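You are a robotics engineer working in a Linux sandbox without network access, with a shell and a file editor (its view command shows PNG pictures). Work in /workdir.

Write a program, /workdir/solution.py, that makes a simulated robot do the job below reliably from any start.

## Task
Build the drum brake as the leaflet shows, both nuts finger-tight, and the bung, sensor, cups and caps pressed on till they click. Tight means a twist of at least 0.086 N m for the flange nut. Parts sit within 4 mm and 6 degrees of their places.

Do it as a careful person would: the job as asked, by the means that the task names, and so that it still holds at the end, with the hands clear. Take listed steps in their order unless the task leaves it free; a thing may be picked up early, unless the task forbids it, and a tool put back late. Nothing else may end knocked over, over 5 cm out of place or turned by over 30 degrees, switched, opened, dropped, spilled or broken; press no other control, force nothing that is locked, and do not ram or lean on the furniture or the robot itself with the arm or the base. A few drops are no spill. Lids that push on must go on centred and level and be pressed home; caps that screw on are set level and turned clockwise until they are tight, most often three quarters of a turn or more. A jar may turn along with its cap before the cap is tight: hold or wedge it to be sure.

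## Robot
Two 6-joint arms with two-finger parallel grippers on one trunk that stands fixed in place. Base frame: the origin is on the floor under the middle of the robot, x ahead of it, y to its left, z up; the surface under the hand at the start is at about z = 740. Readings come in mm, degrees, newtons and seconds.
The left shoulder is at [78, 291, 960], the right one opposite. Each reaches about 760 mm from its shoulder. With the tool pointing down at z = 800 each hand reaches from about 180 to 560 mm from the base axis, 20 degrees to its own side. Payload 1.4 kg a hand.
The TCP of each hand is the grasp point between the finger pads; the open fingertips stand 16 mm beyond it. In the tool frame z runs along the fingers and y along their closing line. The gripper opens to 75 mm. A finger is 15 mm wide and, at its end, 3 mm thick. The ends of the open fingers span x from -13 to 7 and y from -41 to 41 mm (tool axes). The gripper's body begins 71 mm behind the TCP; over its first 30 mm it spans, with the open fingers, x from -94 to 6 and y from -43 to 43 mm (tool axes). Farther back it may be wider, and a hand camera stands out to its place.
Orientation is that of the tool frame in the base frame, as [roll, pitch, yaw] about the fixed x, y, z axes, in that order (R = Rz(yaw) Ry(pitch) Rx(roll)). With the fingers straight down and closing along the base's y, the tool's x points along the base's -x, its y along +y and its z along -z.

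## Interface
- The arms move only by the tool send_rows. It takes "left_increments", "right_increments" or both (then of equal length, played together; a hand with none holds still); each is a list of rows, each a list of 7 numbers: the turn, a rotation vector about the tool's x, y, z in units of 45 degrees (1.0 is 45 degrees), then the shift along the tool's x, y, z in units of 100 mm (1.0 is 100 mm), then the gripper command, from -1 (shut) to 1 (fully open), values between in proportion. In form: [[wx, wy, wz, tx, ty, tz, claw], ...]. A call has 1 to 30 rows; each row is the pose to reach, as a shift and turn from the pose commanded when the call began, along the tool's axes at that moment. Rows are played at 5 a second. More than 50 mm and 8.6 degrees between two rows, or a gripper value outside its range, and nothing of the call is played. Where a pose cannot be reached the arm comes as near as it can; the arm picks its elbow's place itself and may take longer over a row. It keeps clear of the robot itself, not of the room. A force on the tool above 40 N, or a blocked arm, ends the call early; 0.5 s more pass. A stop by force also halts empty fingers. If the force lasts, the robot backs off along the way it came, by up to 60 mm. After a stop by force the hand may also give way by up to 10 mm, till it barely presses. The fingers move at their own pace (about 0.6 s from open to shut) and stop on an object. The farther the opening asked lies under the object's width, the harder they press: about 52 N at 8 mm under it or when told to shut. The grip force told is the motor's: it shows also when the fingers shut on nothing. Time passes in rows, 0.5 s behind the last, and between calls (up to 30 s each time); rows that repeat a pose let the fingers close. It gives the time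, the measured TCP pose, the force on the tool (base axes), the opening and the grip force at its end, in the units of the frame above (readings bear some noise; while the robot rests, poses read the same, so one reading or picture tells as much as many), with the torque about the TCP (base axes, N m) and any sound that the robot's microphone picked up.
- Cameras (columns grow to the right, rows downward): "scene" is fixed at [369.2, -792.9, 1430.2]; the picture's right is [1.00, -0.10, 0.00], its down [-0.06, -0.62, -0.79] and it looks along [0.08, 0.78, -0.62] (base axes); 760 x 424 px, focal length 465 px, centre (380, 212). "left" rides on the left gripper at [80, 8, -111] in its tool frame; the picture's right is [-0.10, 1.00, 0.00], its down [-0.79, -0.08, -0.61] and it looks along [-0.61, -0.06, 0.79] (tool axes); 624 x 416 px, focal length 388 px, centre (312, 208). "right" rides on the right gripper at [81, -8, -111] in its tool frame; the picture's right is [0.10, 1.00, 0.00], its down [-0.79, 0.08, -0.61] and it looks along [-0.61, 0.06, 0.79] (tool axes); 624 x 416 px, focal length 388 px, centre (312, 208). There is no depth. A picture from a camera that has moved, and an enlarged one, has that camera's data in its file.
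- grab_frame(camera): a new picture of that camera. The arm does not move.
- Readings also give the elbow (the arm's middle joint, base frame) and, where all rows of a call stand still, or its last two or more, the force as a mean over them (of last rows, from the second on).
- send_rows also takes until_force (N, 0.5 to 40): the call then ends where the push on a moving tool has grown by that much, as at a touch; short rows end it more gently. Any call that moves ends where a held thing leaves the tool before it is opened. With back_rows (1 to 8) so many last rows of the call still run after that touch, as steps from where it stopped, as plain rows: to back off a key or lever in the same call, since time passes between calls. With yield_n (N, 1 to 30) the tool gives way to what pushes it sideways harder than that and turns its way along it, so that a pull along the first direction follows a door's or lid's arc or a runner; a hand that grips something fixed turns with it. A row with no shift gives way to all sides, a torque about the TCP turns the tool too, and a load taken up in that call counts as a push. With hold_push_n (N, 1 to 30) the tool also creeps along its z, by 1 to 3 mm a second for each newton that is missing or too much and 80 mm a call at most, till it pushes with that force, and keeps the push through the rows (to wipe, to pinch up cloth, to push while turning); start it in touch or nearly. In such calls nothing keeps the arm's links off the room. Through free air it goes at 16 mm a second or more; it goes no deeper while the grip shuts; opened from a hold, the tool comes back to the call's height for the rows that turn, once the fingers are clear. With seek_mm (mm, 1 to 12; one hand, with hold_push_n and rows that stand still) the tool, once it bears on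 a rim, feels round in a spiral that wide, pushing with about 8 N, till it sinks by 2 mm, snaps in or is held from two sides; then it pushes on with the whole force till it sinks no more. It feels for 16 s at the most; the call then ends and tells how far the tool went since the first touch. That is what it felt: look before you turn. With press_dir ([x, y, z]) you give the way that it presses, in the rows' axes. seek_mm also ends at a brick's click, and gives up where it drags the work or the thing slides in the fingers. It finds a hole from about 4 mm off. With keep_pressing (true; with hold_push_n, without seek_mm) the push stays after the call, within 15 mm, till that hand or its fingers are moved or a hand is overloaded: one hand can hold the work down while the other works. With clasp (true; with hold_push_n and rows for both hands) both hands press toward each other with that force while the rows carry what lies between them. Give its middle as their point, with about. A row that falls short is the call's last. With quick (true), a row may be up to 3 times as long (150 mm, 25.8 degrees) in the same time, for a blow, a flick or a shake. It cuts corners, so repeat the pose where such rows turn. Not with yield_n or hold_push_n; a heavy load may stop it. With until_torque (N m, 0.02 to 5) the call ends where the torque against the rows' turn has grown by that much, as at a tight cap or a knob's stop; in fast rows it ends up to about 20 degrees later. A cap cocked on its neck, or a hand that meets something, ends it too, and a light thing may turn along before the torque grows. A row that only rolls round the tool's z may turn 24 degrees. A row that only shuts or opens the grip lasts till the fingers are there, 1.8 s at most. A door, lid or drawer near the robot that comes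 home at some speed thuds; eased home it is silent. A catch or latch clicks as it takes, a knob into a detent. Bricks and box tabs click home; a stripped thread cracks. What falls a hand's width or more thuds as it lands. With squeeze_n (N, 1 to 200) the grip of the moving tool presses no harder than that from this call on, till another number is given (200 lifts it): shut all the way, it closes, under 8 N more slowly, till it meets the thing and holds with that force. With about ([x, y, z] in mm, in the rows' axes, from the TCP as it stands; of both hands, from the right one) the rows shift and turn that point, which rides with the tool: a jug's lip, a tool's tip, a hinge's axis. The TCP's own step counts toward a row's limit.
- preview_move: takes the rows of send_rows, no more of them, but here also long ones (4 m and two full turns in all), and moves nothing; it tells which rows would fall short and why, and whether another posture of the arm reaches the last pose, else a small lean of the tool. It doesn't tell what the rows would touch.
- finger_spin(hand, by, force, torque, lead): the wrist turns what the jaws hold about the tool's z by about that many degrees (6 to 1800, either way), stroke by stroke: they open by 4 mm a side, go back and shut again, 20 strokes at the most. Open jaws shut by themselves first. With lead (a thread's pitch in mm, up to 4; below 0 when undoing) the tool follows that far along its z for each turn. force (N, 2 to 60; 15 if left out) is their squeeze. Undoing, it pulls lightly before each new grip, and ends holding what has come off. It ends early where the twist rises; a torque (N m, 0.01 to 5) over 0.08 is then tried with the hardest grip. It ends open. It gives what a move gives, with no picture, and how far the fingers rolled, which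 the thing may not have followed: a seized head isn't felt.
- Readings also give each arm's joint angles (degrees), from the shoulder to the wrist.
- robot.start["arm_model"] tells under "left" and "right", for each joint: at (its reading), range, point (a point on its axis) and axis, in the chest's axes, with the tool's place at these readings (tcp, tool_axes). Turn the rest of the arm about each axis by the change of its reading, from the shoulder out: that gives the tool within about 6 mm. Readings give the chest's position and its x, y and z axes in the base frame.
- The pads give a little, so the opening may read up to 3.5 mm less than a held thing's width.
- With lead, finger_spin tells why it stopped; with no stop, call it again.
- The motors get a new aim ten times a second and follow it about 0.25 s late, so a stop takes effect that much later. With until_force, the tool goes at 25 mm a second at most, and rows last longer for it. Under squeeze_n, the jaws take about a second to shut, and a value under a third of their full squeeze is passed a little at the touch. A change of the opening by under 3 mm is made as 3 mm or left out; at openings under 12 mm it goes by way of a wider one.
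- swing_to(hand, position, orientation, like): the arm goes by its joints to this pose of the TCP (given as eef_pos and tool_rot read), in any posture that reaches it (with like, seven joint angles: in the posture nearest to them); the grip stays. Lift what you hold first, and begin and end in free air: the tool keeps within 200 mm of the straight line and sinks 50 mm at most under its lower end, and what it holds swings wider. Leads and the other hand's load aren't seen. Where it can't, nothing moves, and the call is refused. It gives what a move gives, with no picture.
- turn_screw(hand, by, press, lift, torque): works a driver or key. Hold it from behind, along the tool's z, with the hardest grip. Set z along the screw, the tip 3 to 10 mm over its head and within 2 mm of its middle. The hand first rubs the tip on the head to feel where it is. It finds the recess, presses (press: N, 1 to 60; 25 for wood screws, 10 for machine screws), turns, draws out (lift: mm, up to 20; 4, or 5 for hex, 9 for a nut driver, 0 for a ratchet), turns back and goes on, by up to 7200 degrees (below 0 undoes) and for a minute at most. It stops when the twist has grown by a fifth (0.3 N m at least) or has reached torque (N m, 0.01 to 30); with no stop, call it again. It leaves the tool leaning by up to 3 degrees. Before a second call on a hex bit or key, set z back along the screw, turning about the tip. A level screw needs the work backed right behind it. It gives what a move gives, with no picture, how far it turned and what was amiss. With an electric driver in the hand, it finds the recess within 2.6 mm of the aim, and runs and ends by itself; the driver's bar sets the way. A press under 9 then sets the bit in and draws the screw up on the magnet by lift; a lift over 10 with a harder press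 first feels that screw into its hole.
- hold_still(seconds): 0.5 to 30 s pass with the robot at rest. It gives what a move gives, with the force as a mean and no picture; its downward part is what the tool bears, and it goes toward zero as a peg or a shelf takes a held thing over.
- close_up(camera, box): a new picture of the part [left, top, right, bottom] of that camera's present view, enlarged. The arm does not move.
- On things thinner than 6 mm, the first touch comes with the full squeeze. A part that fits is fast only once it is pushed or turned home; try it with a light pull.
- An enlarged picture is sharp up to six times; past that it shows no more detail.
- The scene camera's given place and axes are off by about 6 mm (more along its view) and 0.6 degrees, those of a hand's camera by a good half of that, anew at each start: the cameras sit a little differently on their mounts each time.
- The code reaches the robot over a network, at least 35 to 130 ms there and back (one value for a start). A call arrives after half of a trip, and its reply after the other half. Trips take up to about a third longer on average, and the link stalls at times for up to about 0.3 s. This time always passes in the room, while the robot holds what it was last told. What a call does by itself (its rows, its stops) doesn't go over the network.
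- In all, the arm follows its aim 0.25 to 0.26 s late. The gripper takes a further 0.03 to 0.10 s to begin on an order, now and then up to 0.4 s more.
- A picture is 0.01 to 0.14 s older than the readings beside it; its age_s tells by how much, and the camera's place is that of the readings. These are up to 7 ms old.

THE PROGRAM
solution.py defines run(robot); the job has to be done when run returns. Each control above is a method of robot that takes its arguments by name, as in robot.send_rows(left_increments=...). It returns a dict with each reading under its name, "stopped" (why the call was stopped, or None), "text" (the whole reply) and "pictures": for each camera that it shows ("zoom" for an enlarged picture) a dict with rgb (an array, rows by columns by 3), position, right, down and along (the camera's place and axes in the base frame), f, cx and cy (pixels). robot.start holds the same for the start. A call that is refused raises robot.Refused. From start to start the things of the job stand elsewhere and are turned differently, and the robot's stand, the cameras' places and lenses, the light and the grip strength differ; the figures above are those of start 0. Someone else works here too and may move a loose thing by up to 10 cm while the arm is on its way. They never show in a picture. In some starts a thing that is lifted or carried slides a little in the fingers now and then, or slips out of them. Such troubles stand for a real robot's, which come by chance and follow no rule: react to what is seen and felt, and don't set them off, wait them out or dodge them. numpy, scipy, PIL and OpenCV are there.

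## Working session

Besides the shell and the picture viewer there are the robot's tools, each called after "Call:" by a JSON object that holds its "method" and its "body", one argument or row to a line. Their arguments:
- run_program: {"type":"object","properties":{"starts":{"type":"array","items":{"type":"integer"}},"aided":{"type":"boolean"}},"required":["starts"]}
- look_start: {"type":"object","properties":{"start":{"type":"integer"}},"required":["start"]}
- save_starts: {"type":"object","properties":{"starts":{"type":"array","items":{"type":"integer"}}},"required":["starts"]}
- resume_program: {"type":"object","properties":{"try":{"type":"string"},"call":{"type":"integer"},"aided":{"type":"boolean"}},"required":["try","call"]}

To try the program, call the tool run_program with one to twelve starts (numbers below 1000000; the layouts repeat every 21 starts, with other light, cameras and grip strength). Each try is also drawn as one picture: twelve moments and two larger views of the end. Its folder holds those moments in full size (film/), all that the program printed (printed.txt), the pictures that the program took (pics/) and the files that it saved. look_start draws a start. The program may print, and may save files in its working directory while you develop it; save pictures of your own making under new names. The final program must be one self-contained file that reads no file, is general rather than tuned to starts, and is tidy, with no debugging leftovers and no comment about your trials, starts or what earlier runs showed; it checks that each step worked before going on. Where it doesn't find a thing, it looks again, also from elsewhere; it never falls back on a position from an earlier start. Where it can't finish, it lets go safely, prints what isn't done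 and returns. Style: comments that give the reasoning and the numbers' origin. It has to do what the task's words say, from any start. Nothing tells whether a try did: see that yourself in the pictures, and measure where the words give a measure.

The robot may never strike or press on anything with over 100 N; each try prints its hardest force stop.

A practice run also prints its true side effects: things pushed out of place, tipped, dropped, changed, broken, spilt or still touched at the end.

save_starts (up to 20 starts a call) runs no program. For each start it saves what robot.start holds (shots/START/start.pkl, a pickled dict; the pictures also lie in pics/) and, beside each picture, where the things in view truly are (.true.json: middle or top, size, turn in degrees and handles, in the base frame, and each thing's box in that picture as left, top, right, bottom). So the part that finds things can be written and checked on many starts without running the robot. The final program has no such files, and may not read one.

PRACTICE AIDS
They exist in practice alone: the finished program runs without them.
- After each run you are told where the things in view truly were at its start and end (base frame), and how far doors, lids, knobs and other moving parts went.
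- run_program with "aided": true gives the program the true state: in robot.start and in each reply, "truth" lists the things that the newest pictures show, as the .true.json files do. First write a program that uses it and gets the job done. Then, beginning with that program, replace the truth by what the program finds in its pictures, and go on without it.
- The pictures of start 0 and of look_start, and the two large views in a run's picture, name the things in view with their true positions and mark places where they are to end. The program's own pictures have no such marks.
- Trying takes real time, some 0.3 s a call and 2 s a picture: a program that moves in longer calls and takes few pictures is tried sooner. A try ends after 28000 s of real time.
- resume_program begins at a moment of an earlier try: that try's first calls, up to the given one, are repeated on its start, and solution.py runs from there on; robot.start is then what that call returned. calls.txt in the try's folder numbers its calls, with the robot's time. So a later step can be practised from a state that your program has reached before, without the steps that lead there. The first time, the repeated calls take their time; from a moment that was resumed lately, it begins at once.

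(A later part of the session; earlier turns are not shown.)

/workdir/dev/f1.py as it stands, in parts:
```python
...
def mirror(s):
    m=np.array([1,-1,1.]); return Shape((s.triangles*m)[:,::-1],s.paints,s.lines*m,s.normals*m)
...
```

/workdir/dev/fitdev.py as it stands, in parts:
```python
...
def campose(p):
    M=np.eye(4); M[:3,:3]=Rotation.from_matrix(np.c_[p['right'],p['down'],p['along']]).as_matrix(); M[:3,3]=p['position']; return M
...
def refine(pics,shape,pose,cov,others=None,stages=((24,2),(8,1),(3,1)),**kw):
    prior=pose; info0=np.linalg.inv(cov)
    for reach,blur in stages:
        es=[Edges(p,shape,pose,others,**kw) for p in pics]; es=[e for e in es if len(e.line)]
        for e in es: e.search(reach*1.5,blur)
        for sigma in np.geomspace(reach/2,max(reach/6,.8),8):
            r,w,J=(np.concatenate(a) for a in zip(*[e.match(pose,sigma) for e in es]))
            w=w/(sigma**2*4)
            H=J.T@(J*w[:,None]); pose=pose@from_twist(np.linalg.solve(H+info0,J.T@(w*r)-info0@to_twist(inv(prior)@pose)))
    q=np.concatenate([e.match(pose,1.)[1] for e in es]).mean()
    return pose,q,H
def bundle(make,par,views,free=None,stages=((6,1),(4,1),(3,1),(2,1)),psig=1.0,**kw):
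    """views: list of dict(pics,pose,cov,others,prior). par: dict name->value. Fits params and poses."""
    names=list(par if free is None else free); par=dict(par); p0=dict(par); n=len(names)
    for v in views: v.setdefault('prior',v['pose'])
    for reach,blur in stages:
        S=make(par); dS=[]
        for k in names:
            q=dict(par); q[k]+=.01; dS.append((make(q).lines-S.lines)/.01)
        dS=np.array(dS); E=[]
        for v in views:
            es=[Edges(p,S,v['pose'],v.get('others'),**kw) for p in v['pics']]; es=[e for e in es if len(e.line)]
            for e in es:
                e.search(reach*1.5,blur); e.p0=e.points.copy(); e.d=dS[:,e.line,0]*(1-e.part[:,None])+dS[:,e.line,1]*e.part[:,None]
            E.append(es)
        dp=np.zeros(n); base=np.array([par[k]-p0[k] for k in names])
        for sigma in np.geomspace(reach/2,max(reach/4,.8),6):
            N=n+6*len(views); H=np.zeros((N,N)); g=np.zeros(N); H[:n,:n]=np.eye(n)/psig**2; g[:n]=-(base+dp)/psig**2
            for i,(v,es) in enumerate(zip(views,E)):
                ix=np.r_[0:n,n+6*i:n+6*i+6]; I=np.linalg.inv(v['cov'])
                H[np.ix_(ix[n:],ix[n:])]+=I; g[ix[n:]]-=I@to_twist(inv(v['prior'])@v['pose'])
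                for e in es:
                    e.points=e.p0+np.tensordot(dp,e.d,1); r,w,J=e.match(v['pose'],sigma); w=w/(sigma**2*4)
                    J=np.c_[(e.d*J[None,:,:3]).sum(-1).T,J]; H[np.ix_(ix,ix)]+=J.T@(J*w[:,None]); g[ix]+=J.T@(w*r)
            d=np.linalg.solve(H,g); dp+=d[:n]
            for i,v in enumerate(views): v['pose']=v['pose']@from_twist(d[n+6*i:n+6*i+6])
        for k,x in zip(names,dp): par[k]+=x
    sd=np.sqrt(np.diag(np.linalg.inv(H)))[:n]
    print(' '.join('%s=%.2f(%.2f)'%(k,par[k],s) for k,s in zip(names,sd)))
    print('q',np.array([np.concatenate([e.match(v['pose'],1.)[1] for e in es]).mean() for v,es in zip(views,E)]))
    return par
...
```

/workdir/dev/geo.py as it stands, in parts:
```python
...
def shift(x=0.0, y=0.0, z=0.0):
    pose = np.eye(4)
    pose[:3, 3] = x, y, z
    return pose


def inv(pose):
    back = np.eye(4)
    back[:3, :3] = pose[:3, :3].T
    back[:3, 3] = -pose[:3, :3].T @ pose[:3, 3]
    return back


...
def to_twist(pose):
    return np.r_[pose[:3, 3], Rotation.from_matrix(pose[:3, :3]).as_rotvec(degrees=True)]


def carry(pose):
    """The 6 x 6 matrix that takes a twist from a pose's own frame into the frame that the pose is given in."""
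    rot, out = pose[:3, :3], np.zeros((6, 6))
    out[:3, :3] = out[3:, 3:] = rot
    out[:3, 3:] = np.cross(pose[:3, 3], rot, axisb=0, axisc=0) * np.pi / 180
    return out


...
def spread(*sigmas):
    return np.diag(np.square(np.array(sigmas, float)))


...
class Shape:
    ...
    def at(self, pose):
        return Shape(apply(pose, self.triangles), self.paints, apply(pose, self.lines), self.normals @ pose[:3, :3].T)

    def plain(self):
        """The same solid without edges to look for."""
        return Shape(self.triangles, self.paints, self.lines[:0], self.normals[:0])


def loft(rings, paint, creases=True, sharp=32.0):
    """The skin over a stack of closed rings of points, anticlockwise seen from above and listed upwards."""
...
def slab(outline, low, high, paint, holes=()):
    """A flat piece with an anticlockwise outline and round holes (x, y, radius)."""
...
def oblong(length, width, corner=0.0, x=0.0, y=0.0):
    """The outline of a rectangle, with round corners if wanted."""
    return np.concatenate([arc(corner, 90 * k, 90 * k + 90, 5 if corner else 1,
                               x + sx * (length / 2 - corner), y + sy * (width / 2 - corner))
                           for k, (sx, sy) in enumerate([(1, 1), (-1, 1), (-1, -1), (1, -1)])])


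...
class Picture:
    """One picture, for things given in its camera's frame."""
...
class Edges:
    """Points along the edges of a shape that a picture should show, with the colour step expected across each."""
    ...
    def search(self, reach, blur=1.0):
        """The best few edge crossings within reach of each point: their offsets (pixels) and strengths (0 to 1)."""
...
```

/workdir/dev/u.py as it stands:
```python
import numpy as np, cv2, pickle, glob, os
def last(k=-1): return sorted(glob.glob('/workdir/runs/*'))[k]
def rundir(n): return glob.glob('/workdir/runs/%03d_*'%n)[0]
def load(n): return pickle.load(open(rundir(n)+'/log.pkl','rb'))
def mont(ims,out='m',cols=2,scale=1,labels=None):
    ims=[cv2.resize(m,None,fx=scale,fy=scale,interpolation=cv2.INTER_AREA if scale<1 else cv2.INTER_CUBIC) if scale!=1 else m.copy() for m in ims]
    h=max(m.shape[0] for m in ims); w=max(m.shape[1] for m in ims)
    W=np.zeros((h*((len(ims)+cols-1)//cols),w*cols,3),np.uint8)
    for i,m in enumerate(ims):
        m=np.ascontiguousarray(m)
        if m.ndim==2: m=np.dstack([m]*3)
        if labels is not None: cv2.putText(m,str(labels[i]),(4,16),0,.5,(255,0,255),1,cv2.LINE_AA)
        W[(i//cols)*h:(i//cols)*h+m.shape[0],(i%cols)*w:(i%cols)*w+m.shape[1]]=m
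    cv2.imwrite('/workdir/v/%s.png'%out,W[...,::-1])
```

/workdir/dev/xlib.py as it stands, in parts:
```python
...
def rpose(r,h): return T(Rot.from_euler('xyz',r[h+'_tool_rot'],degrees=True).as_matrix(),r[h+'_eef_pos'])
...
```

View /workdir/v/a.png

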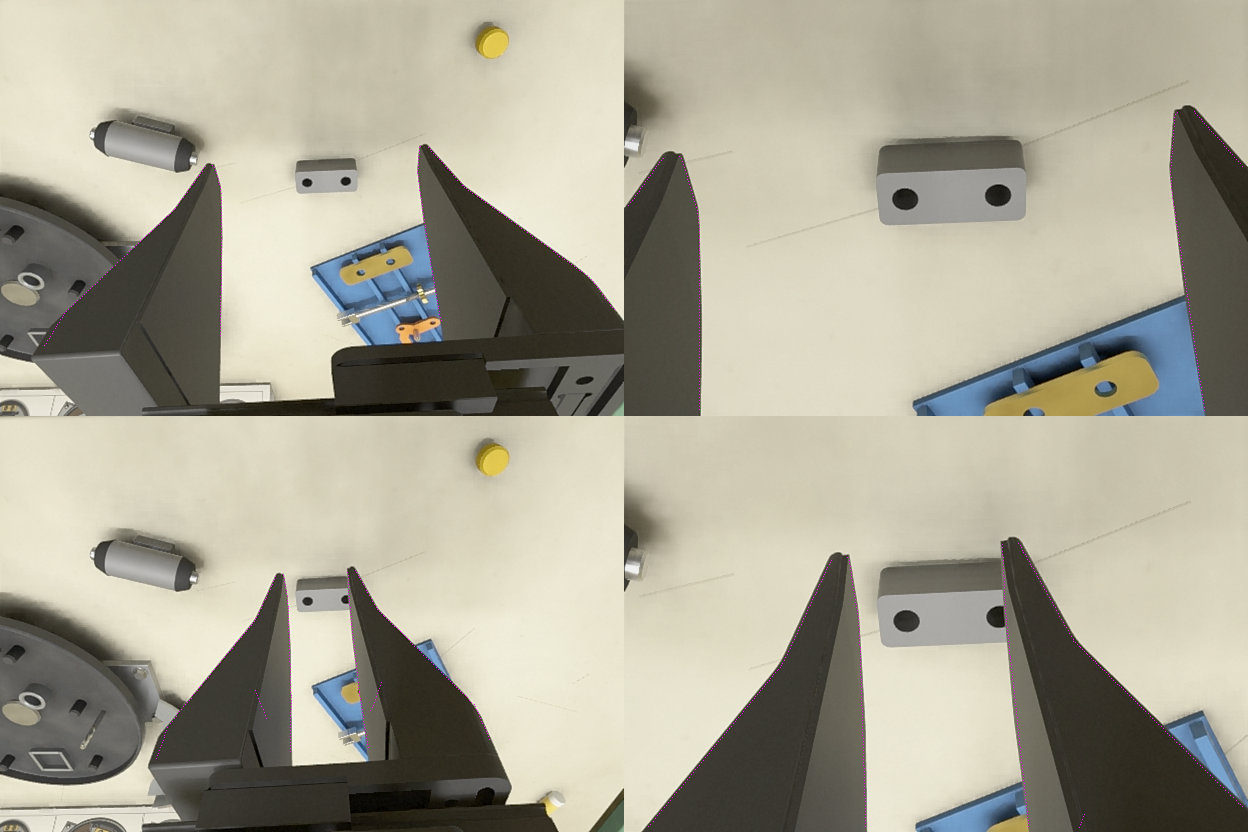

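```bash
cd /workdir/dev; python3 - <<'E'
s=open('fitdev.py').read()
s=s.replace('''        S=make(par); dS=[]
        for k in names:
            q=dict(par); q[k]+=.01; dS.append((make(q).lines-S.lines)/.01)
        dS=np.array(dS); E=[]
''','''        SS={}
        for a in {getattr(p,'arg',()) for v in views for p in v['pics']}:
            S=make(par,*a); dS=[]
            for k in names:
                q=dict(par); q[k]+=.01; dS.append((make(q,*a).lines-S.lines)/.01)
            SS[a]=S,np.array(dS)
        E=[]
''').replace("es=[Edges(p,S,v['pose'],v.get","es=[Edges(p,SS[getattr(p,'arg',())][0],v['pose'],v.get").replace("e.search(reach*1.5,blur); e.p0","dS=SS[getattr(e.picture,'arg',())][1]; e.search(reach*1.5,blur); e.p0")
s=s.replace("es=[Edges(p,shape,pose,others,**kw) for p in pics]","es=[Edges(p,shape(*p.arg) if callable(shape) else shape,pose,others,**kw) for p in pics]")
open('fitdev.py','w').write(s)
E
cat > f2.py <<'E'
from fitdev import *; from xlib import rpose
import pickle
from f1 import mirror
def finger(p):
    rows=[(-68,-94,p['t4'],p['g'],p['h4'],p['xf4']),(p['z4'],-78,p['t4'],p['g'],p['h4'],p['xf4']),(-28,p['x3'],p['t3'],p['g3'],p['h3'],p['xf']),(p['z2'],p['x2'],p['t2'],p['g2'],p['h2'],p['xf']),(14.5,p['x1'],p['t1'],p['g1'],p['h1'],6.7),(16,p['x1']+2.5,p['t1']-.3,p['g1'],p['h1'],p['xt'])]
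    return loft([[(xf,g,z),(xf,t,z),(x,t,z),(x,h,z)] for z,x,t,g,h,xf in rows],'finger',creases=np.array([0,0,0,0,0,1],bool))
def hand(p,w):
    f=finger(p).at(shift(y=w/2)); return f+mirror(f)+slab(oblong(102,130,0,-43),-90,-57,'finger').plain()
par=dict(xf=6.7,xf4=6.7,xt=5.7,t4=22.8,g=1.5,h4=2,z4=-49,x3=-48,t3=14,g3=1,h3=1.5,z2=-10.5,x2=-29,t2=6.9,g2=0.1,h2=.5,x1=-7,t1=2.4,g1=0,h1=0)
if __name__=='__main__':
    views=[]
    def view(ps,h,r):
        pics=[Picture(p) for p in ps]
        for pc,p in zip(pics,ps): pc.arg=(round(p.get('r',r)[h+'_width'],1) if 'r' in p else 74.9,)
        pr=inv(campose(ps[0]))@rpose(r,h); c=carry(inv(pr))@spread(2.5,2.5,3,.3,.3,.3)@carry(inv(pr)).T
        pose,q,H=refine(pics[:1],lambda w:hand(par,w),pr,c,stages=((40,3),(16,2),(6,1),(3,1)))
        return dict(pics=pics,pose=pose,prior=pr,cov=c)
    for s in range(20):
        d=pickle.load(open(f'../shots/{s}/start.pkl','rb'))
        for h in('left','right'): views.append(view([d['pictures'][h]],h,d))
    P=u.load(7)['pics']
    for h,i0 in(('left',0),('right',8)): views+=[view(P[i0:i0+8],h,P[i0]['r']) ]
    par=bundle(hand,par,views,stages=((6,1),(5,1),(4,1),(3,1),(3,1),(2,1),(2,1),(2,1)),psig=.7,gap=4)
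    D=np.array([to_twist(v['prior']@inv(v['pose'])) for v in views]); print(D[0::2].mean(0),D[1::2].mean(0),D.std(0))
    pickle.dump(par,open('/tmp/fpar.pkl','wb'))
    for v in views[-2:]:
        print(to_twist(inv(v['prior'])@v['pose']))
        for k in range(4):
            pose,q,H=refine(v['pics'][2*k:2*k+2],lambda w:hand(par,w),v['pose'],v['cov'],stages=((6,1),(3,1),(3,1)))
            print('  ',q,to_twist(inv(v['prior'])@pose))
E
python3 f2.py
```

```text
xf=6.79(0.08) xf4=9.73(0.10) xt=6.84(0.06) t4=21.54(0.05) g=2.49(0.03) h4=2.00(0.70) z4=-52.14(0.13) x3=-46.88(0.58) t3=14.91(0.06) g3=2.12(0.02) h3=2.85(0.14) z2=-10.46(0.18) x2=-27.93(0.26) t2=7.47(0.05) g2=0.96(0.02) h2=0.68(0.04) x1=-6.76(0.18) t1=3.05(0.04) g1=-0.06(0.03) h1=0.06(0.03)
q [0.77 0.74 0.71 0.7  0.71 0.74 0.68 0.65 0.73 0.77 0.74 0.78 0.7  0.74 0.77 0.77 0.72 0.76 0.71 0.72 0.65 0.56 0.76 0.75 0.73 0.75 0.75 0.75 0.72 0.72 0.74 0.76 0.73 0.74 0.72 0.76 0.61 0.63 0.71
 0.68 0.66 0.67]
[ 0.5  -1.15  2.42  0.02 -0.3   0.  ] [-1.2  -2.07  0.64  0.11  0.35  0.06] [2.46 2.21 3.74 0.21 0.41 0.21]
[ 2.93  2.67 -3.17  0.36  0.28  0.09]
   0.7752417466700797 [ 2.86  2.63 -3.05  0.23  0.51  0.01]
   0.7904635864256143 [ 3.06  2.67 -3.41  0.38  0.31  0.05]
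   0.7442047965292683 [ 2.81  2.65 -3.1   0.4   0.    0.09]
   0.5147461101088416 [ 3.79  2.45 -8.1   0.96 -0.68 -0.2 ]
[-2.43  2.11 -1.51  0.04 -0.06 -0.3 ]
   0.78078747991036 [-2.5   2.15 -1.44  0.09 -0.03 -0.24]
   0.7909328041611319 [-2.31  2.09 -1.74  0.03 -0.07 -0.29]
   0.7637493634933474 [-2.48  2.11 -1.57 -0.01 -0.26 -0.29]
   0.5712140442102794 [-7.56  2.68  2.51  0.02 -1.17 -0.3 ]
```

```bash
cd /workdir; ls -la . dev runs v | head -120
```

```text
.:
total 44
drwxr-xr-x  8 agent agent 4096 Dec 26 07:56 .
drwxr-xr-x 22 root  root  4096 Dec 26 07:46 ..
drwxr-xr-x  2 agent agent 4096 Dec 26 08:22 dev
drwxr-xr-x  2 agent agent 4096 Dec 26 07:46 pics
drwxr-xr-x  9 agent agent 4096 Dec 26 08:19 runs
drwxr-xr-x 22 agent agent 4096 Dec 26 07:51 shots
-rw-r--r--  1 agent agent 6736 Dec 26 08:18 solution.py
drwxr-xr-x  3 agent agent 4096 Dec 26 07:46 start0
drwxr-xr-x  2 agent agent 4096 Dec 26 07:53 v

dev:
total 88
drwxr-xr-x 2 agent agent  4096 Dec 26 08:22 .
drwxr-xr-x 8 agent agent  4096 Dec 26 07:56 ..
-rw-r--r-- 1 agent agent  2248 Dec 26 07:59 ba0.py
-rw-r--r-- 1 agent agent  1402 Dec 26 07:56 e1.py
-rw-r--r-- 1 agent agent  2843 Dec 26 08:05 e2.py
-rw-r--r-- 1 agent agent  2329 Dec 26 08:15 e3.py
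-rw-r--r-- 1 agent agent  1400 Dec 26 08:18 e4.py
-rw-r--r-- 1 agent agent  2161 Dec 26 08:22 f1.py
-rw-r--r-- 1 agent agent  2039 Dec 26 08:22 f2.py
-rw-r--r-- 1 agent agent  4315 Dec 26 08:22 fitdev.py
-rw-r--r-- 1 agent agent 12904 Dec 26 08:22 geo.py
-rw-r--r-- 1 agent agent   917 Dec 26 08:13 p1.py
-rw-r--r-- 1 agent agent   724 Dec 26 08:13 p2.py
-rw-r--r-- 1 agent agent   658 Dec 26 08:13 p3.py
-rw-r--r-- 1 agent agent  1338 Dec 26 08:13 pm.py
-rw-r--r-- 1 agent agent   898 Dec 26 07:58 u.py
-rw-r--r-- 1 agent agent  5336 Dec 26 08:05 xlib.py

runs:
total 36
drwxr-xr-x 9 agent agent 4096 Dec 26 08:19 .
drwxr-xr-x 8 agent agent 4096 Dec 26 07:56 ..
drwxr-xr-x 3 agent agent 4096 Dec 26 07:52 002_start1
drwxr-xr-x 4 agent agent 4096 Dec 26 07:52 003_start9
drwxr-xr-x 4 agent agent 4096 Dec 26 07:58 004_start1
drwxr-xr-x 4 agent agent 4096 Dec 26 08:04 005_start9
drwxr-xr-x 4 agent agent 4096 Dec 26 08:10 006_start9
drwxr-xr-x 4 agent agent 4096 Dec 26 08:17 007_start4
drwxr-xr-x 4 agent agent 4096 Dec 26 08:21 008_start2

v:
total 13296
drwxr-xr-x 2 agent agent    4096 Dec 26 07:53 .
drwxr-xr-x 8 agent agent    4096 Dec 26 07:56 ..
-rw-r--r-- 1 agent agent 1109315 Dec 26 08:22 a.png
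-rw-r--r-- 1 agent agent 3022115 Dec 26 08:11 b.png
-rw-r--r-- 1 agent agent 2861420 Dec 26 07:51 sc0.png
-rw-r--r-- 1 agent agent 2794688 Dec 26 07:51 sc12.png
-rw-r--r-- 1 agent agent  933401 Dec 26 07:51 sc18.png
-rw-r--r-- 1 agent agent 2878610 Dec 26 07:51 sc6.png
```

```bash
cd /workdir; cat dev/xlib.py; cat dev/geo.py
```

```text
import numpy as np, pickle, time, os, sys
from scipy.spatial.transform import Rotation as Rot
import cv2
def rz(a):
    a=np.radians(a); c,s=np.cos(a),np.sin(a); return np.array([[c,-s,0],[s,c,0],[0,0,1.]])
def ry(a):
    a=np.radians(a); c,s=np.cos(a),np.sin(a); return np.array([[c,0,s],[0,1.,0],[-s,0,c]])
def rx(a):
    a=np.radians(a); c,s=np.cos(a),np.sin(a); return np.array([[1.,0,0],[0,c,-s],[0,s,c]])
def T(R=np.eye(3),p=(0,0,0)):
    M=np.eye(4); M[:3,:3]=R; M[:3,3]=p; return M
def inv(M): return T(M[:3,:3].T,-M[:3,:3].T@M[:3,3])
DOWN=np.diag([-1.,1,-1])
def tool(yaw,tilt=0,side=0): return rz(yaw)@ry(-tilt)@rx(side)@DOWN
def rpose(r,h): return T(Rot.from_euler('xyz',r[h+'_tool_rot'],degrees=True).as_matrix(),r[h+'_eef_pos'])
BASE={'left':np.array([60.,300]),'right':np.array([60.,-300])}
def ik(h,M):
    """joints (yaw, shoulder, elbow, pitch, side, roll) or None"""
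    R=M[:3,:3]; W=M[:3,3]-44.3*R[:,0]-166.3*R[:,2]
    d=W[:2]-BASE[h]; az=np.degrees(np.arctan2(d[1],d[0])); r=np.hypot(*d)-20
    Q=rz(-az)@R@DOWN   # = ry(-tilt) rx(side) rz(roll)
    side=np.degrees(np.arcsin(-Q[1,2])); tilt=-np.degrees(np.arctan2(Q[0,2],Q[2,2])); roll=np.degrees(np.arctan2(Q[1,0],Q[1,1]))
    r-=74*np.sin(np.radians(tilt)); z=W[2]+74*np.cos(np.radians(tilt))-960
    L=np.hypot(r,z); a,b=264.,252.3
    if L>a+b: return None
    bend=np.degrees(np.arccos((L*L-a*a-b*b)/(2*a*b)))
    sh=90-np.degrees(np.arctan2(z,r))-np.degrees(np.arccos((L*L+a*a-b*b)/(2*a*L)))
    el=bend+13.76
    return np.array([az,sh,el,180-tilt-sh-el,side,roll]),L
def fk(h,q):
    az,sh,el,pi,side,roll=q; tilt=180-sh-el-pi; a=np.radians([sh,sh+el-13.76,180-tilt]); L=np.array([264,252.3,74])
    R=rz(az)@ry(-tilt)@rx(side)@rz(roll)@DOWN
    W=rz(az)@[20+L@np.sin(a),0,960+L@np.cos(a)]+np.r_[BASE[h],0]
    return T(R,W+44.3*R[:,0]+166.3*R[:,2])
class X:
    def jgo(s,h,M,floor=0,**kw):
        A=s.cmd[h]; qa=ik(h,A)[0]; qb=ik(h,M)[0]
        for n in range(1,200):
            ps=[fk(h,qa+(qb-qa)*k/n) for k in range(n+1)]
            for k,P in enumerate(ps): P[2,3]=max(P[2,3],A[2,3]+(M[2,3]-A[2,3])*k/n)
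            D=[inv(a)@b for a,b in zip(ps,ps[1:])]
            if max(np.linalg.norm(d[:3,3]) for d in D)<45 and max(Rot.from_matrix(d[:3,:3]).magnitude() for d in D)<np.radians(8.3): break
        ps=ps[1:]+[M]
        while ps: r=s.rows(h,ps[:30],**kw); ps=ps[30:]
        return r

    def __init__(s,robot):
        s.robot=robot; s.r=robot.start; s.log=[]; s.pics=[]
        s.cmd={h:rpose(s.r,h) for h in('left','right')}; s.g={h:1. for h in s.cmd}
    def rec(s,tag,r):
        d={k:v for k,v in r.items() if k not in('pictures','arm_model')}; d['tag']=tag; d['cmd']={h:m.copy() for h,m in s.cmd.items()}
        if 'left_eef_pos' in r: s.r=r
        s.log.append(d); return r
    def rows(s,h,poses,grip=None,tag='',**kw):
        if grip is not None: s.g[h]=grip
        out=[]
        for P in poses:
            D=inv(s.cmd[h])@P
            out.append(list(Rot.from_matrix(D[:3,:3]).as_rotvec(degrees=True)/45)+list(D[:3,3]/100)+[s.g[h]])
        r=s.robot.send_rows(**{h+'_increments':[[float(v) for v in o] for o in out]},**kw)
        s.cmd[h]=poses[-1].copy()
        if 'out of reach' in r['text']: print([l for l in r['text'].split('\n') if 'out of' in l]); s.cmd[h]=rpose(r,h)
        if r['stopped']: print('STOPPED',r['stopped']); s.cmd[h]=rpose(r,h)
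        return s.rec(tag,r)
    def go(s,h,M,step=40,grip=None,hold=1,tag='',**kw):
        A=s.cmd[h]; w=Rot.from_matrix(A[:3,:3].T@M[:3,:3]).as_rotvec(); d=M[:3,3]-A[:3,3]
        n=int(max(1,np.ceil(np.linalg.norm(d)/step),np.ceil(np.degrees(np.linalg.norm(w))/7)))
        ps=[T(A[:3,:3]@Rot.from_rotvec(w*k/n).as_matrix(),A[:3,3]+d*k/n) for k in range(1,n+1)]+[M]*hold
        while ps: r=s.rows(h,ps[:30],grip,tag,**kw); ps=ps[30:]
        return r
    def pic(s,cam,box=None,tag=''):
        r=s.robot.grab_frame(camera=cam) if box is None else s.robot.close_up(camera=cam,box=[float(b) for b in box])
        p=dict(list(r['pictures'].values())[0]); p['cam']=cam; p['tag']=tag; p['truth']=r.get('truth')
        p['r']={k:v for k,v in s.r.items() if k not in('pictures','arm_model','truth')}
        s.pics.append(p); return p
    def save(s): pickle.dump({'log':s.log,'pics':s.pics},open('log.pkl','wb'))
def cam(p): return T(np.c_[p['right'],p['down'],p['along']],p['position'])
def proj(p,X):
    x=(np.asarray(X,float)-p['position'])@np.c_[p['right'],p['down'],p['along']]
    return x[...,:2]/x[...,2:]*p['f']+[p['cx'],p['cy']]
def hit(p,uv,z):
    d=np.c_[p['right'],p['down'],p['along']]@[(uv[0]-p['cx'])/p['f'],(uv[1]-p['cy'])/p['f'],1]
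    return p['position']+d*(z-p['position'][2])/d[2]
def mount(r,h): return inv(rpose(r,h))@cam(r['pictures'][h])
def okq(h,M):
    q=ik(h,M)
    return q is not None and q[1]<508 and abs(q[0][3])<81 and abs(q[0][4])<80 and abs(q[0][5])<112
def viewpose(x,h,X,yaw,tilt,z,v=100,side=0):
    m=mount(x.robot.start,h); R=tool(yaw,tilt,side); d=R@m[:3,:3]@[0,(v-208)/388.5,1]; o=R@m[:3,3]
    t=(X[2]-z-o[2])/d[2]
    return T(R,np.asarray(X)-d*t-o)
def zoom(x,h,X,mm,tag=''):
    C=rpose(x.r,h)@mount(x.robot.start,h); c=(inv(C)@np.r_[X,1])[:3]; u=c[:2]/c[2]*388.5+[312,208]
    hh=np.clip(mm/c[2]*388.5/2,35,208); w=hh*1.5
    u=np.clip(u,[w,hh],[624-w,416-hh])
    return x.pic(h,[u[0]-w,u[1]-hh,u[0]+w,u[1]+hh],tag)
import numpy as np
import cv2
from scipy.spatial import Delaunay
from scipy.spatial.transform import Rotation

# ---------------------------------------------------------------- poses (4 x 4 matrices; mm and degrees)

UP = np.array([0.0, 0.0, 1.0])


def turn(x=0.0, y=0.0, z=0.0):
    """The pose that turns by a rotation vector."""
    pose = np.eye(4)
    pose[:3, :3] = cv2.Rodrigues(np.radians([x, y, z], dtype=float))[0]
    return pose


def shift(x=0.0, y=0.0, z=0.0):
    pose = np.eye(4)
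    pose[:3, 3] = x, y, z
    return pose


def inv(pose):
    back = np.eye(4)
    back[:3, :3] = pose[:3, :3].T
    back[:3, 3] = -pose[:3, :3].T @ pose[:3, 3]
    return back


def from_twist(twist):
    """A small motion, given as three shifts and a rotation vector, as a pose."""
    return shift(*twist[:3]) @ turn(*twist[3:])


def to_twist(pose):
    return np.r_[pose[:3, 3], Rotation.from_matrix(pose[:3, :3]).as_rotvec(degrees=True)]


def carry(pose):
    """The 6 x 6 matrix that takes a twist from a pose's own frame into the frame that the pose is given in."""
    rot, out = pose[:3, :3], np.zeros((6, 6))
    out[:3, :3] = out[3:, 3:] = rot
    out[:3, 3:] = np.cross(pose[:3, 3], rot, axisb=0, axisc=0) * np.pi / 180
    return out


def apply(pose, points):
    return np.asarray(points, float) @ pose[:3, :3].T + pose[:3, 3]


def unit(vectors):
    return vectors / (np.linalg.norm(vectors, axis=-1, keepdims=True) + 1e-12)


def heading(pose):
    return np.degrees(np.arctan2(pose[1, 0], pose[0, 0]))


def wrap(angle, period=360.0):
    return (angle + period / 2) % period - period / 2


def spread(*sigmas):
    return np.diag(np.square(np.array(sigmas, float)))


# ---------------------------------------------------------------- shapes

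# Rough colours under neutral light. They only tell which way the colour should change across an edge.
# Bare metal mirrors whatever is around it, so it has none.
COLOURS = dict(table=(190, 185, 160), dark=(58, 58, 60), post=(30, 30, 30), light=(150, 150, 145), grey=(120, 120, 120),
               web=(135, 138, 142), brown=(110, 78, 52), black=(35, 35, 35), finger=(45, 44, 38), purple=(105, 55, 135),
               yellow=(205, 160, 25), teal=(35, 135, 130), green=(55, 130, 55), red=(170, 40, 30), blue=(45, 90, 160),
               tray=(45, 90, 140), orange=(215, 115, 40), brass=(160, 130, 45), metal=(np.nan,) * 3)
PAINTS = list(COLOURS)
PALETTE = np.array(list(COLOURS.values()), float)


class Shape:
    """Triangles, which hide things, and line pieces, which may show as edges.

    A line has the normals of the two faces beside it if it shows only as an outline, and zeros if it is a crease."""

    def __init__(self, triangles, paints, lines, normals):
        self.triangles, self.paints, self.lines, self.normals = triangles, paints, lines, normals

    def __add__(self, other):
        return Shape(*(np.concatenate(pair) for pair in zip(vars(self).values(), vars(other).values())))

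    def __radd__(self, zero):
        return self

    def at(self, pose):
        return Shape(apply(pose, self.triangles), self.paints, apply(pose, self.lines), self.normals @ pose[:3, :3].T)

    def plain(self):
        """The same solid without edges to look for."""
        return Shape(self.triangles, self.paints, self.lines[:0], self.normals[:0])


def loft(rings, paint, creases=True, sharp=32.0):
    """The skin over a stack of closed rings of points, anticlockwise seen from above and listed upwards."""
    rings = np.asarray(rings, float)
    ahead = np.roll(rings, -1, 1)
    a, b, c, d = rings[:-1], ahead[:-1], ahead[1:], rings[1:]
    normal = unit(np.cross(c - a, d - b))
    beside = np.stack([normal, np.roll(normal, 1, 1)], 2)
    beside[(beside[:, :, 0] * beside[:, :, 1]).sum(-1) < np.cos(np.radians(sharp))] = 0
    around = np.stack([rings, ahead], 2)[np.broadcast_to(creases, len(rings))].reshape(-1, 2, 3)
    names = np.broadcast_to([PAINTS.index(name) for name in paint.split()], len(a))
    return Shape(np.stack([np.stack([a, b, c], 2), np.stack([a, c, d], 2)], 2).reshape(-1, 3, 3),
                 np.repeat(names, 2 * rings.shape[1]),
                 np.concatenate([around, np.stack([a, d], 2).reshape(-1, 2, 3)]),
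                 np.concatenate([np.zeros_like(around), beside.reshape(-1, 2, 3)]))


def arc(radius, first=0.0, last=345.0, count=24, x=0.0, y=0.0):
    angles = np.radians(np.linspace(first, last, count))
    return np.c_[x + radius * np.cos(angles), y + radius * np.sin(angles)]


def level(outline, z):
    return np.c_[outline, np.full(len(outline), z)]


def lathe(profile, paint, x=0.0, y=0.0, count=24, creases=True):
    """A turned piece. The profile of (radius, height) runs up the outside and down the inside."""
    return loft([level(arc(r, 0, 360 - 360 / count, count, x, y), z) for r, z in profile], paint, creases)


def slab(outline, low, high, paint, holes=()):
    """A flat piece with an anticlockwise outline and round holes (x, y, radius)."""
    outline = np.asarray(outline, float)
    bores = [arc(r, x=x, y=y)[::-1] for x, y, r in holes]
    walls = sum(loft([level(rim, low), level(rim, high)], paint) for rim in [outline] + bores)
    # Points along the long sides keep the triangles of the faces inside the outline.
    sides = [np.linspace(a, b, int(np.linalg.norm(b - a) / 10) + 1, endpoint=False)
             for a, b in zip(outline, np.roll(outline, -1, 0))]
    points = np.concatenate(sides + bores)
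    faces = points[Delaunay(points).simplices]
    faces = faces[[cv2.pointPolygonTest(outline.astype(np.float32), tuple(middle), False) > 0
                   and all(np.hypot(*(middle - (x, y))) > r for x, y, r in holes) for middle in faces.mean(1)]]
    faces = np.concatenate([np.insert(faces, 2, high, 2), np.insert(faces[:, ::-1], 2, low, 2)])
    return walls + Shape(faces, np.full(len(faces), PAINTS.index(paint)), walls.lines[:0], walls.normals[:0])


def oblong(length, width, corner=0.0, x=0.0, y=0.0):
    """The outline of a rectangle, with round corners if wanted."""
    return np.concatenate([arc(corner, 90 * k, 90 * k + 90, 5 if corner else 1,
                               x + sx * (length / 2 - corner), y + sy * (width / 2 - corner))
                           for k, (sx, sy) in enumerate([(1, 1), (-1, 1), (-1, -1), (1, -1)])])


def pin(x, y, radius, low, high, bevel, paint="metal"):
    return lathe([(radius, low), (radius, high - bevel), (radius - bevel, high), (0, high)], paint, x, y, 18)


# ---------------------------------------------------------------- seeing a shape in a picture

class Picture:
    """One picture, for things given in its camera's frame."""

    def __init__(self, data):
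        self.rgb = np.asarray(data["rgb"])
        self.focal, self.centre = data["f"], np.array([data["cx"], data["cy"]]) - 0.5
        self.size = np.array(self.rgb.shape[1::-1])
        self.smooth = {}

    def project(self, points):
        return points[..., :2] / np.maximum(points[..., 2:], 1.0) * self.focal + self.centre

    def rays(self, pixels):
        return np.insert((np.asarray(pixels, float) - self.centre) / self.focal, 2, 1.0, -1)

    def holds(self, pixels, margin=0):
        return ((pixels > margin) & (pixels < self.size - 1 - margin)).all(-1)

    def sample(self, pixels, blur):
        if blur not in self.smooth:
            self.smooth[blur] = cv2.GaussianBlur(self.rgb.astype(np.float32), (0, 0), blur)
        return cv2.remap(self.smooth[blur], pixels.astype(np.float32), None, cv2.INTER_LINEAR,
                         borderMode=cv2.BORDER_REPLICATE)


def first_hit(picture, solid, pixels):
    """Depth and paint of the nearest face behind each pixel; the table's paint where there is none."""
    tri = solid.triangles
    keep = ((np.cross(tri[:, 1] - tri[:, 0], tri[:, 2] - tri[:, 0]) * tri[:, 0]).sum(1) < -1e-6) & (tri[..., 2].min(1) > 5)
    tri, paints = tri[keep], solid.paints[keep]
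    corner = picture.project(tri)
    low, high = corner.min(1), corner.max(1)
    # Pair each triangle with the pixels in its range of columns, then weed the pairs out.
    order = np.argsort(pixels[:, 0])
    first, last = (np.searchsorted(pixels[order, 0], side[:, 0]) for side in (low, high))
    face = np.repeat(np.arange(len(tri)), last - first)
    point = order[np.arange(len(face)) + np.repeat(last - np.cumsum(last - first), last - first)]
    keep = (pixels[point, 1] >= low[face, 1]) & (pixels[point, 1] <= high[face, 1])
    face, point = face[keep], point[keep]
    away = corner[face] - pixels[point, None]
    b, c = np.roll(away, -1, 1), np.roll(away, -2, 1)
    share = b[..., 0] * c[..., 1] - b[..., 1] * c[..., 0]
    share /= share.sum(1, keepdims=True) - 1e-12
    keep = (share > -1e-6).all(1)
    face, point = face[keep], point[keep]
    found = 1 / (share[keep] / tri[face, :, 2]).sum(1)
    order = np.argsort(-found)
    depth, paint = np.full(len(pixels), 1e6), np.zeros(len(pixels), int)
    depth[point[order]], paint[point[order]] = found[order], paints[face[order]]
    return depth, paint


class Edges:
    """Points along the edges of a shape that a picture should show, with the colour step expected across each."""

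    def __init__(self, picture, shape, pose, others=None, gap=5.0):
        seen = shape.at(pose)
        facing = (seen.normals * seen.lines[:, :1]).sum(-1)
        ends = picture.project(seen.lines)
        length = np.linalg.norm(ends[:, 1] - ends[:, 0], axis=1)
        length *= (facing[:, 0] * facing[:, 1] <= 0) & (seen.lines[..., 2].min(1) > 20)
        total = np.cumsum(length)
        marks = np.arange(gap / 2, total[-1], gap)
        line = np.searchsorted(total, marks)
        part = 1 - (total[line] - marks) / length[line]
        points = seen.lines[line, 0] + part[:, None] * (seen.lines[line, 1] - seen.lines[line, 0])
        pixels = picture.project(points)
        keep = picture.holds(pixels, 3)
        line, part, points, pixels = line[keep], part[keep], points[keep], pixels[keep]
        normals = unit(ends[line, 1] - ends[line, 0])[:, ::-1] * (1, -1)
        depth, paint = (a.reshape(3, -1) for a in first_hit(
            picture, seen if others is None else seen + others,
            np.concatenate([pixels - 1.2 * normals, pixels + 1.2 * normals, pixels])))
        keep = depth[2] > points[:, 2] - 0.4
        if shape.paints[0] != PAINTS.index("finger"):
            keep &= (paint[:2] != PAINTS.index("finger")).all(0)
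        self.line, self.part, self.pixels, self.normals = line[keep], part[keep], pixels[keep], normals[keep]
        self.points = apply(inv(pose), points[keep])
        self.paint = paint[:2, keep]
        colours = np.log(PALETTE[self.paint] + 20)
        step = np.nan_to_num(colours[1] - colours[0])
        self.step = unit(step) * (np.linalg.norm(step, axis=1, keepdims=True) > 0.6)
        self.outline = np.abs(depth[0] - depth[1])[keep] > 1.5
        self.picture = picture

    def search(self, reach, blur=1.0):
        """The best few edge crossings within reach of each point: their offsets (pixels) and strengths (0 to 1)."""
        stride = max(blur, 1.0)
        steps = np.arange(-int(reach / stride) - 2, int(reach / stride) + 3) * stride
        grid = self.pixels[:, None] + steps[:, None] * self.normals[:, None]
        along = self.normals[:, None, ::-1] * (1.5 * blur, -1.5 * blur)
        colour = sum(self.picture.sample(grid + k * along, blur) for k in (-1, 0, 1)) / 3
        slope = (colour[:, 2:] - colour[:, :-2]) / (colour[:, 1:-1] + 25)
        score = np.where(self.step.any(1)[:, None], (slope * self.step[:, None]).sum(-1), np.linalg.norm(slope, axis=-1))
        before, here, after = score[:, :-2], score[:, 1:-1], score[:, 2:]
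        offset = steps[2:-2] + stride * np.clip((before - after) / (2 * (before - 2 * here + after) - 1e-9), -0.5, 0.5)
        # Grain gives slopes of about 0.02, the weakest true edges 0.05, most of them 0.2 and more.
        strength = np.where((here > before) & (here >= after) & (here > 0.02), here ** 2 / (here ** 2 + 0.1 ** 2), 0)
        best = np.argsort(-strength, 1)[:, :5]
        self.offset, self.strength = (np.take_along_axis(a, best, 1) for a in (offset, strength))

    def match(self, pose, sigma):
        """How far each point lies from its likely crossing at this pose, how sure that is, and its slope by the pose."""
        points = apply(pose, self.points)
        miss = self.offset - ((self.picture.project(points) - self.pixels) * self.normals).sum(1)[:, None]
        weight = self.strength * np.exp(-0.5 * (miss / sigma) ** 2)
        total = weight.sum(1)
        pull = np.c_[self.normals, -(self.normals * points[:, :2]).sum(1) / points[:, 2]] * self.picture.focal / points[:, 2:]
        pull = pull @ pose[:3, :3]
        return ((weight * miss).sum(1) / (total + 1e-9), total / (total + 0.15),
                np.c_[pull, np.cross(self.points, pull) * np.pi / 180])
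```

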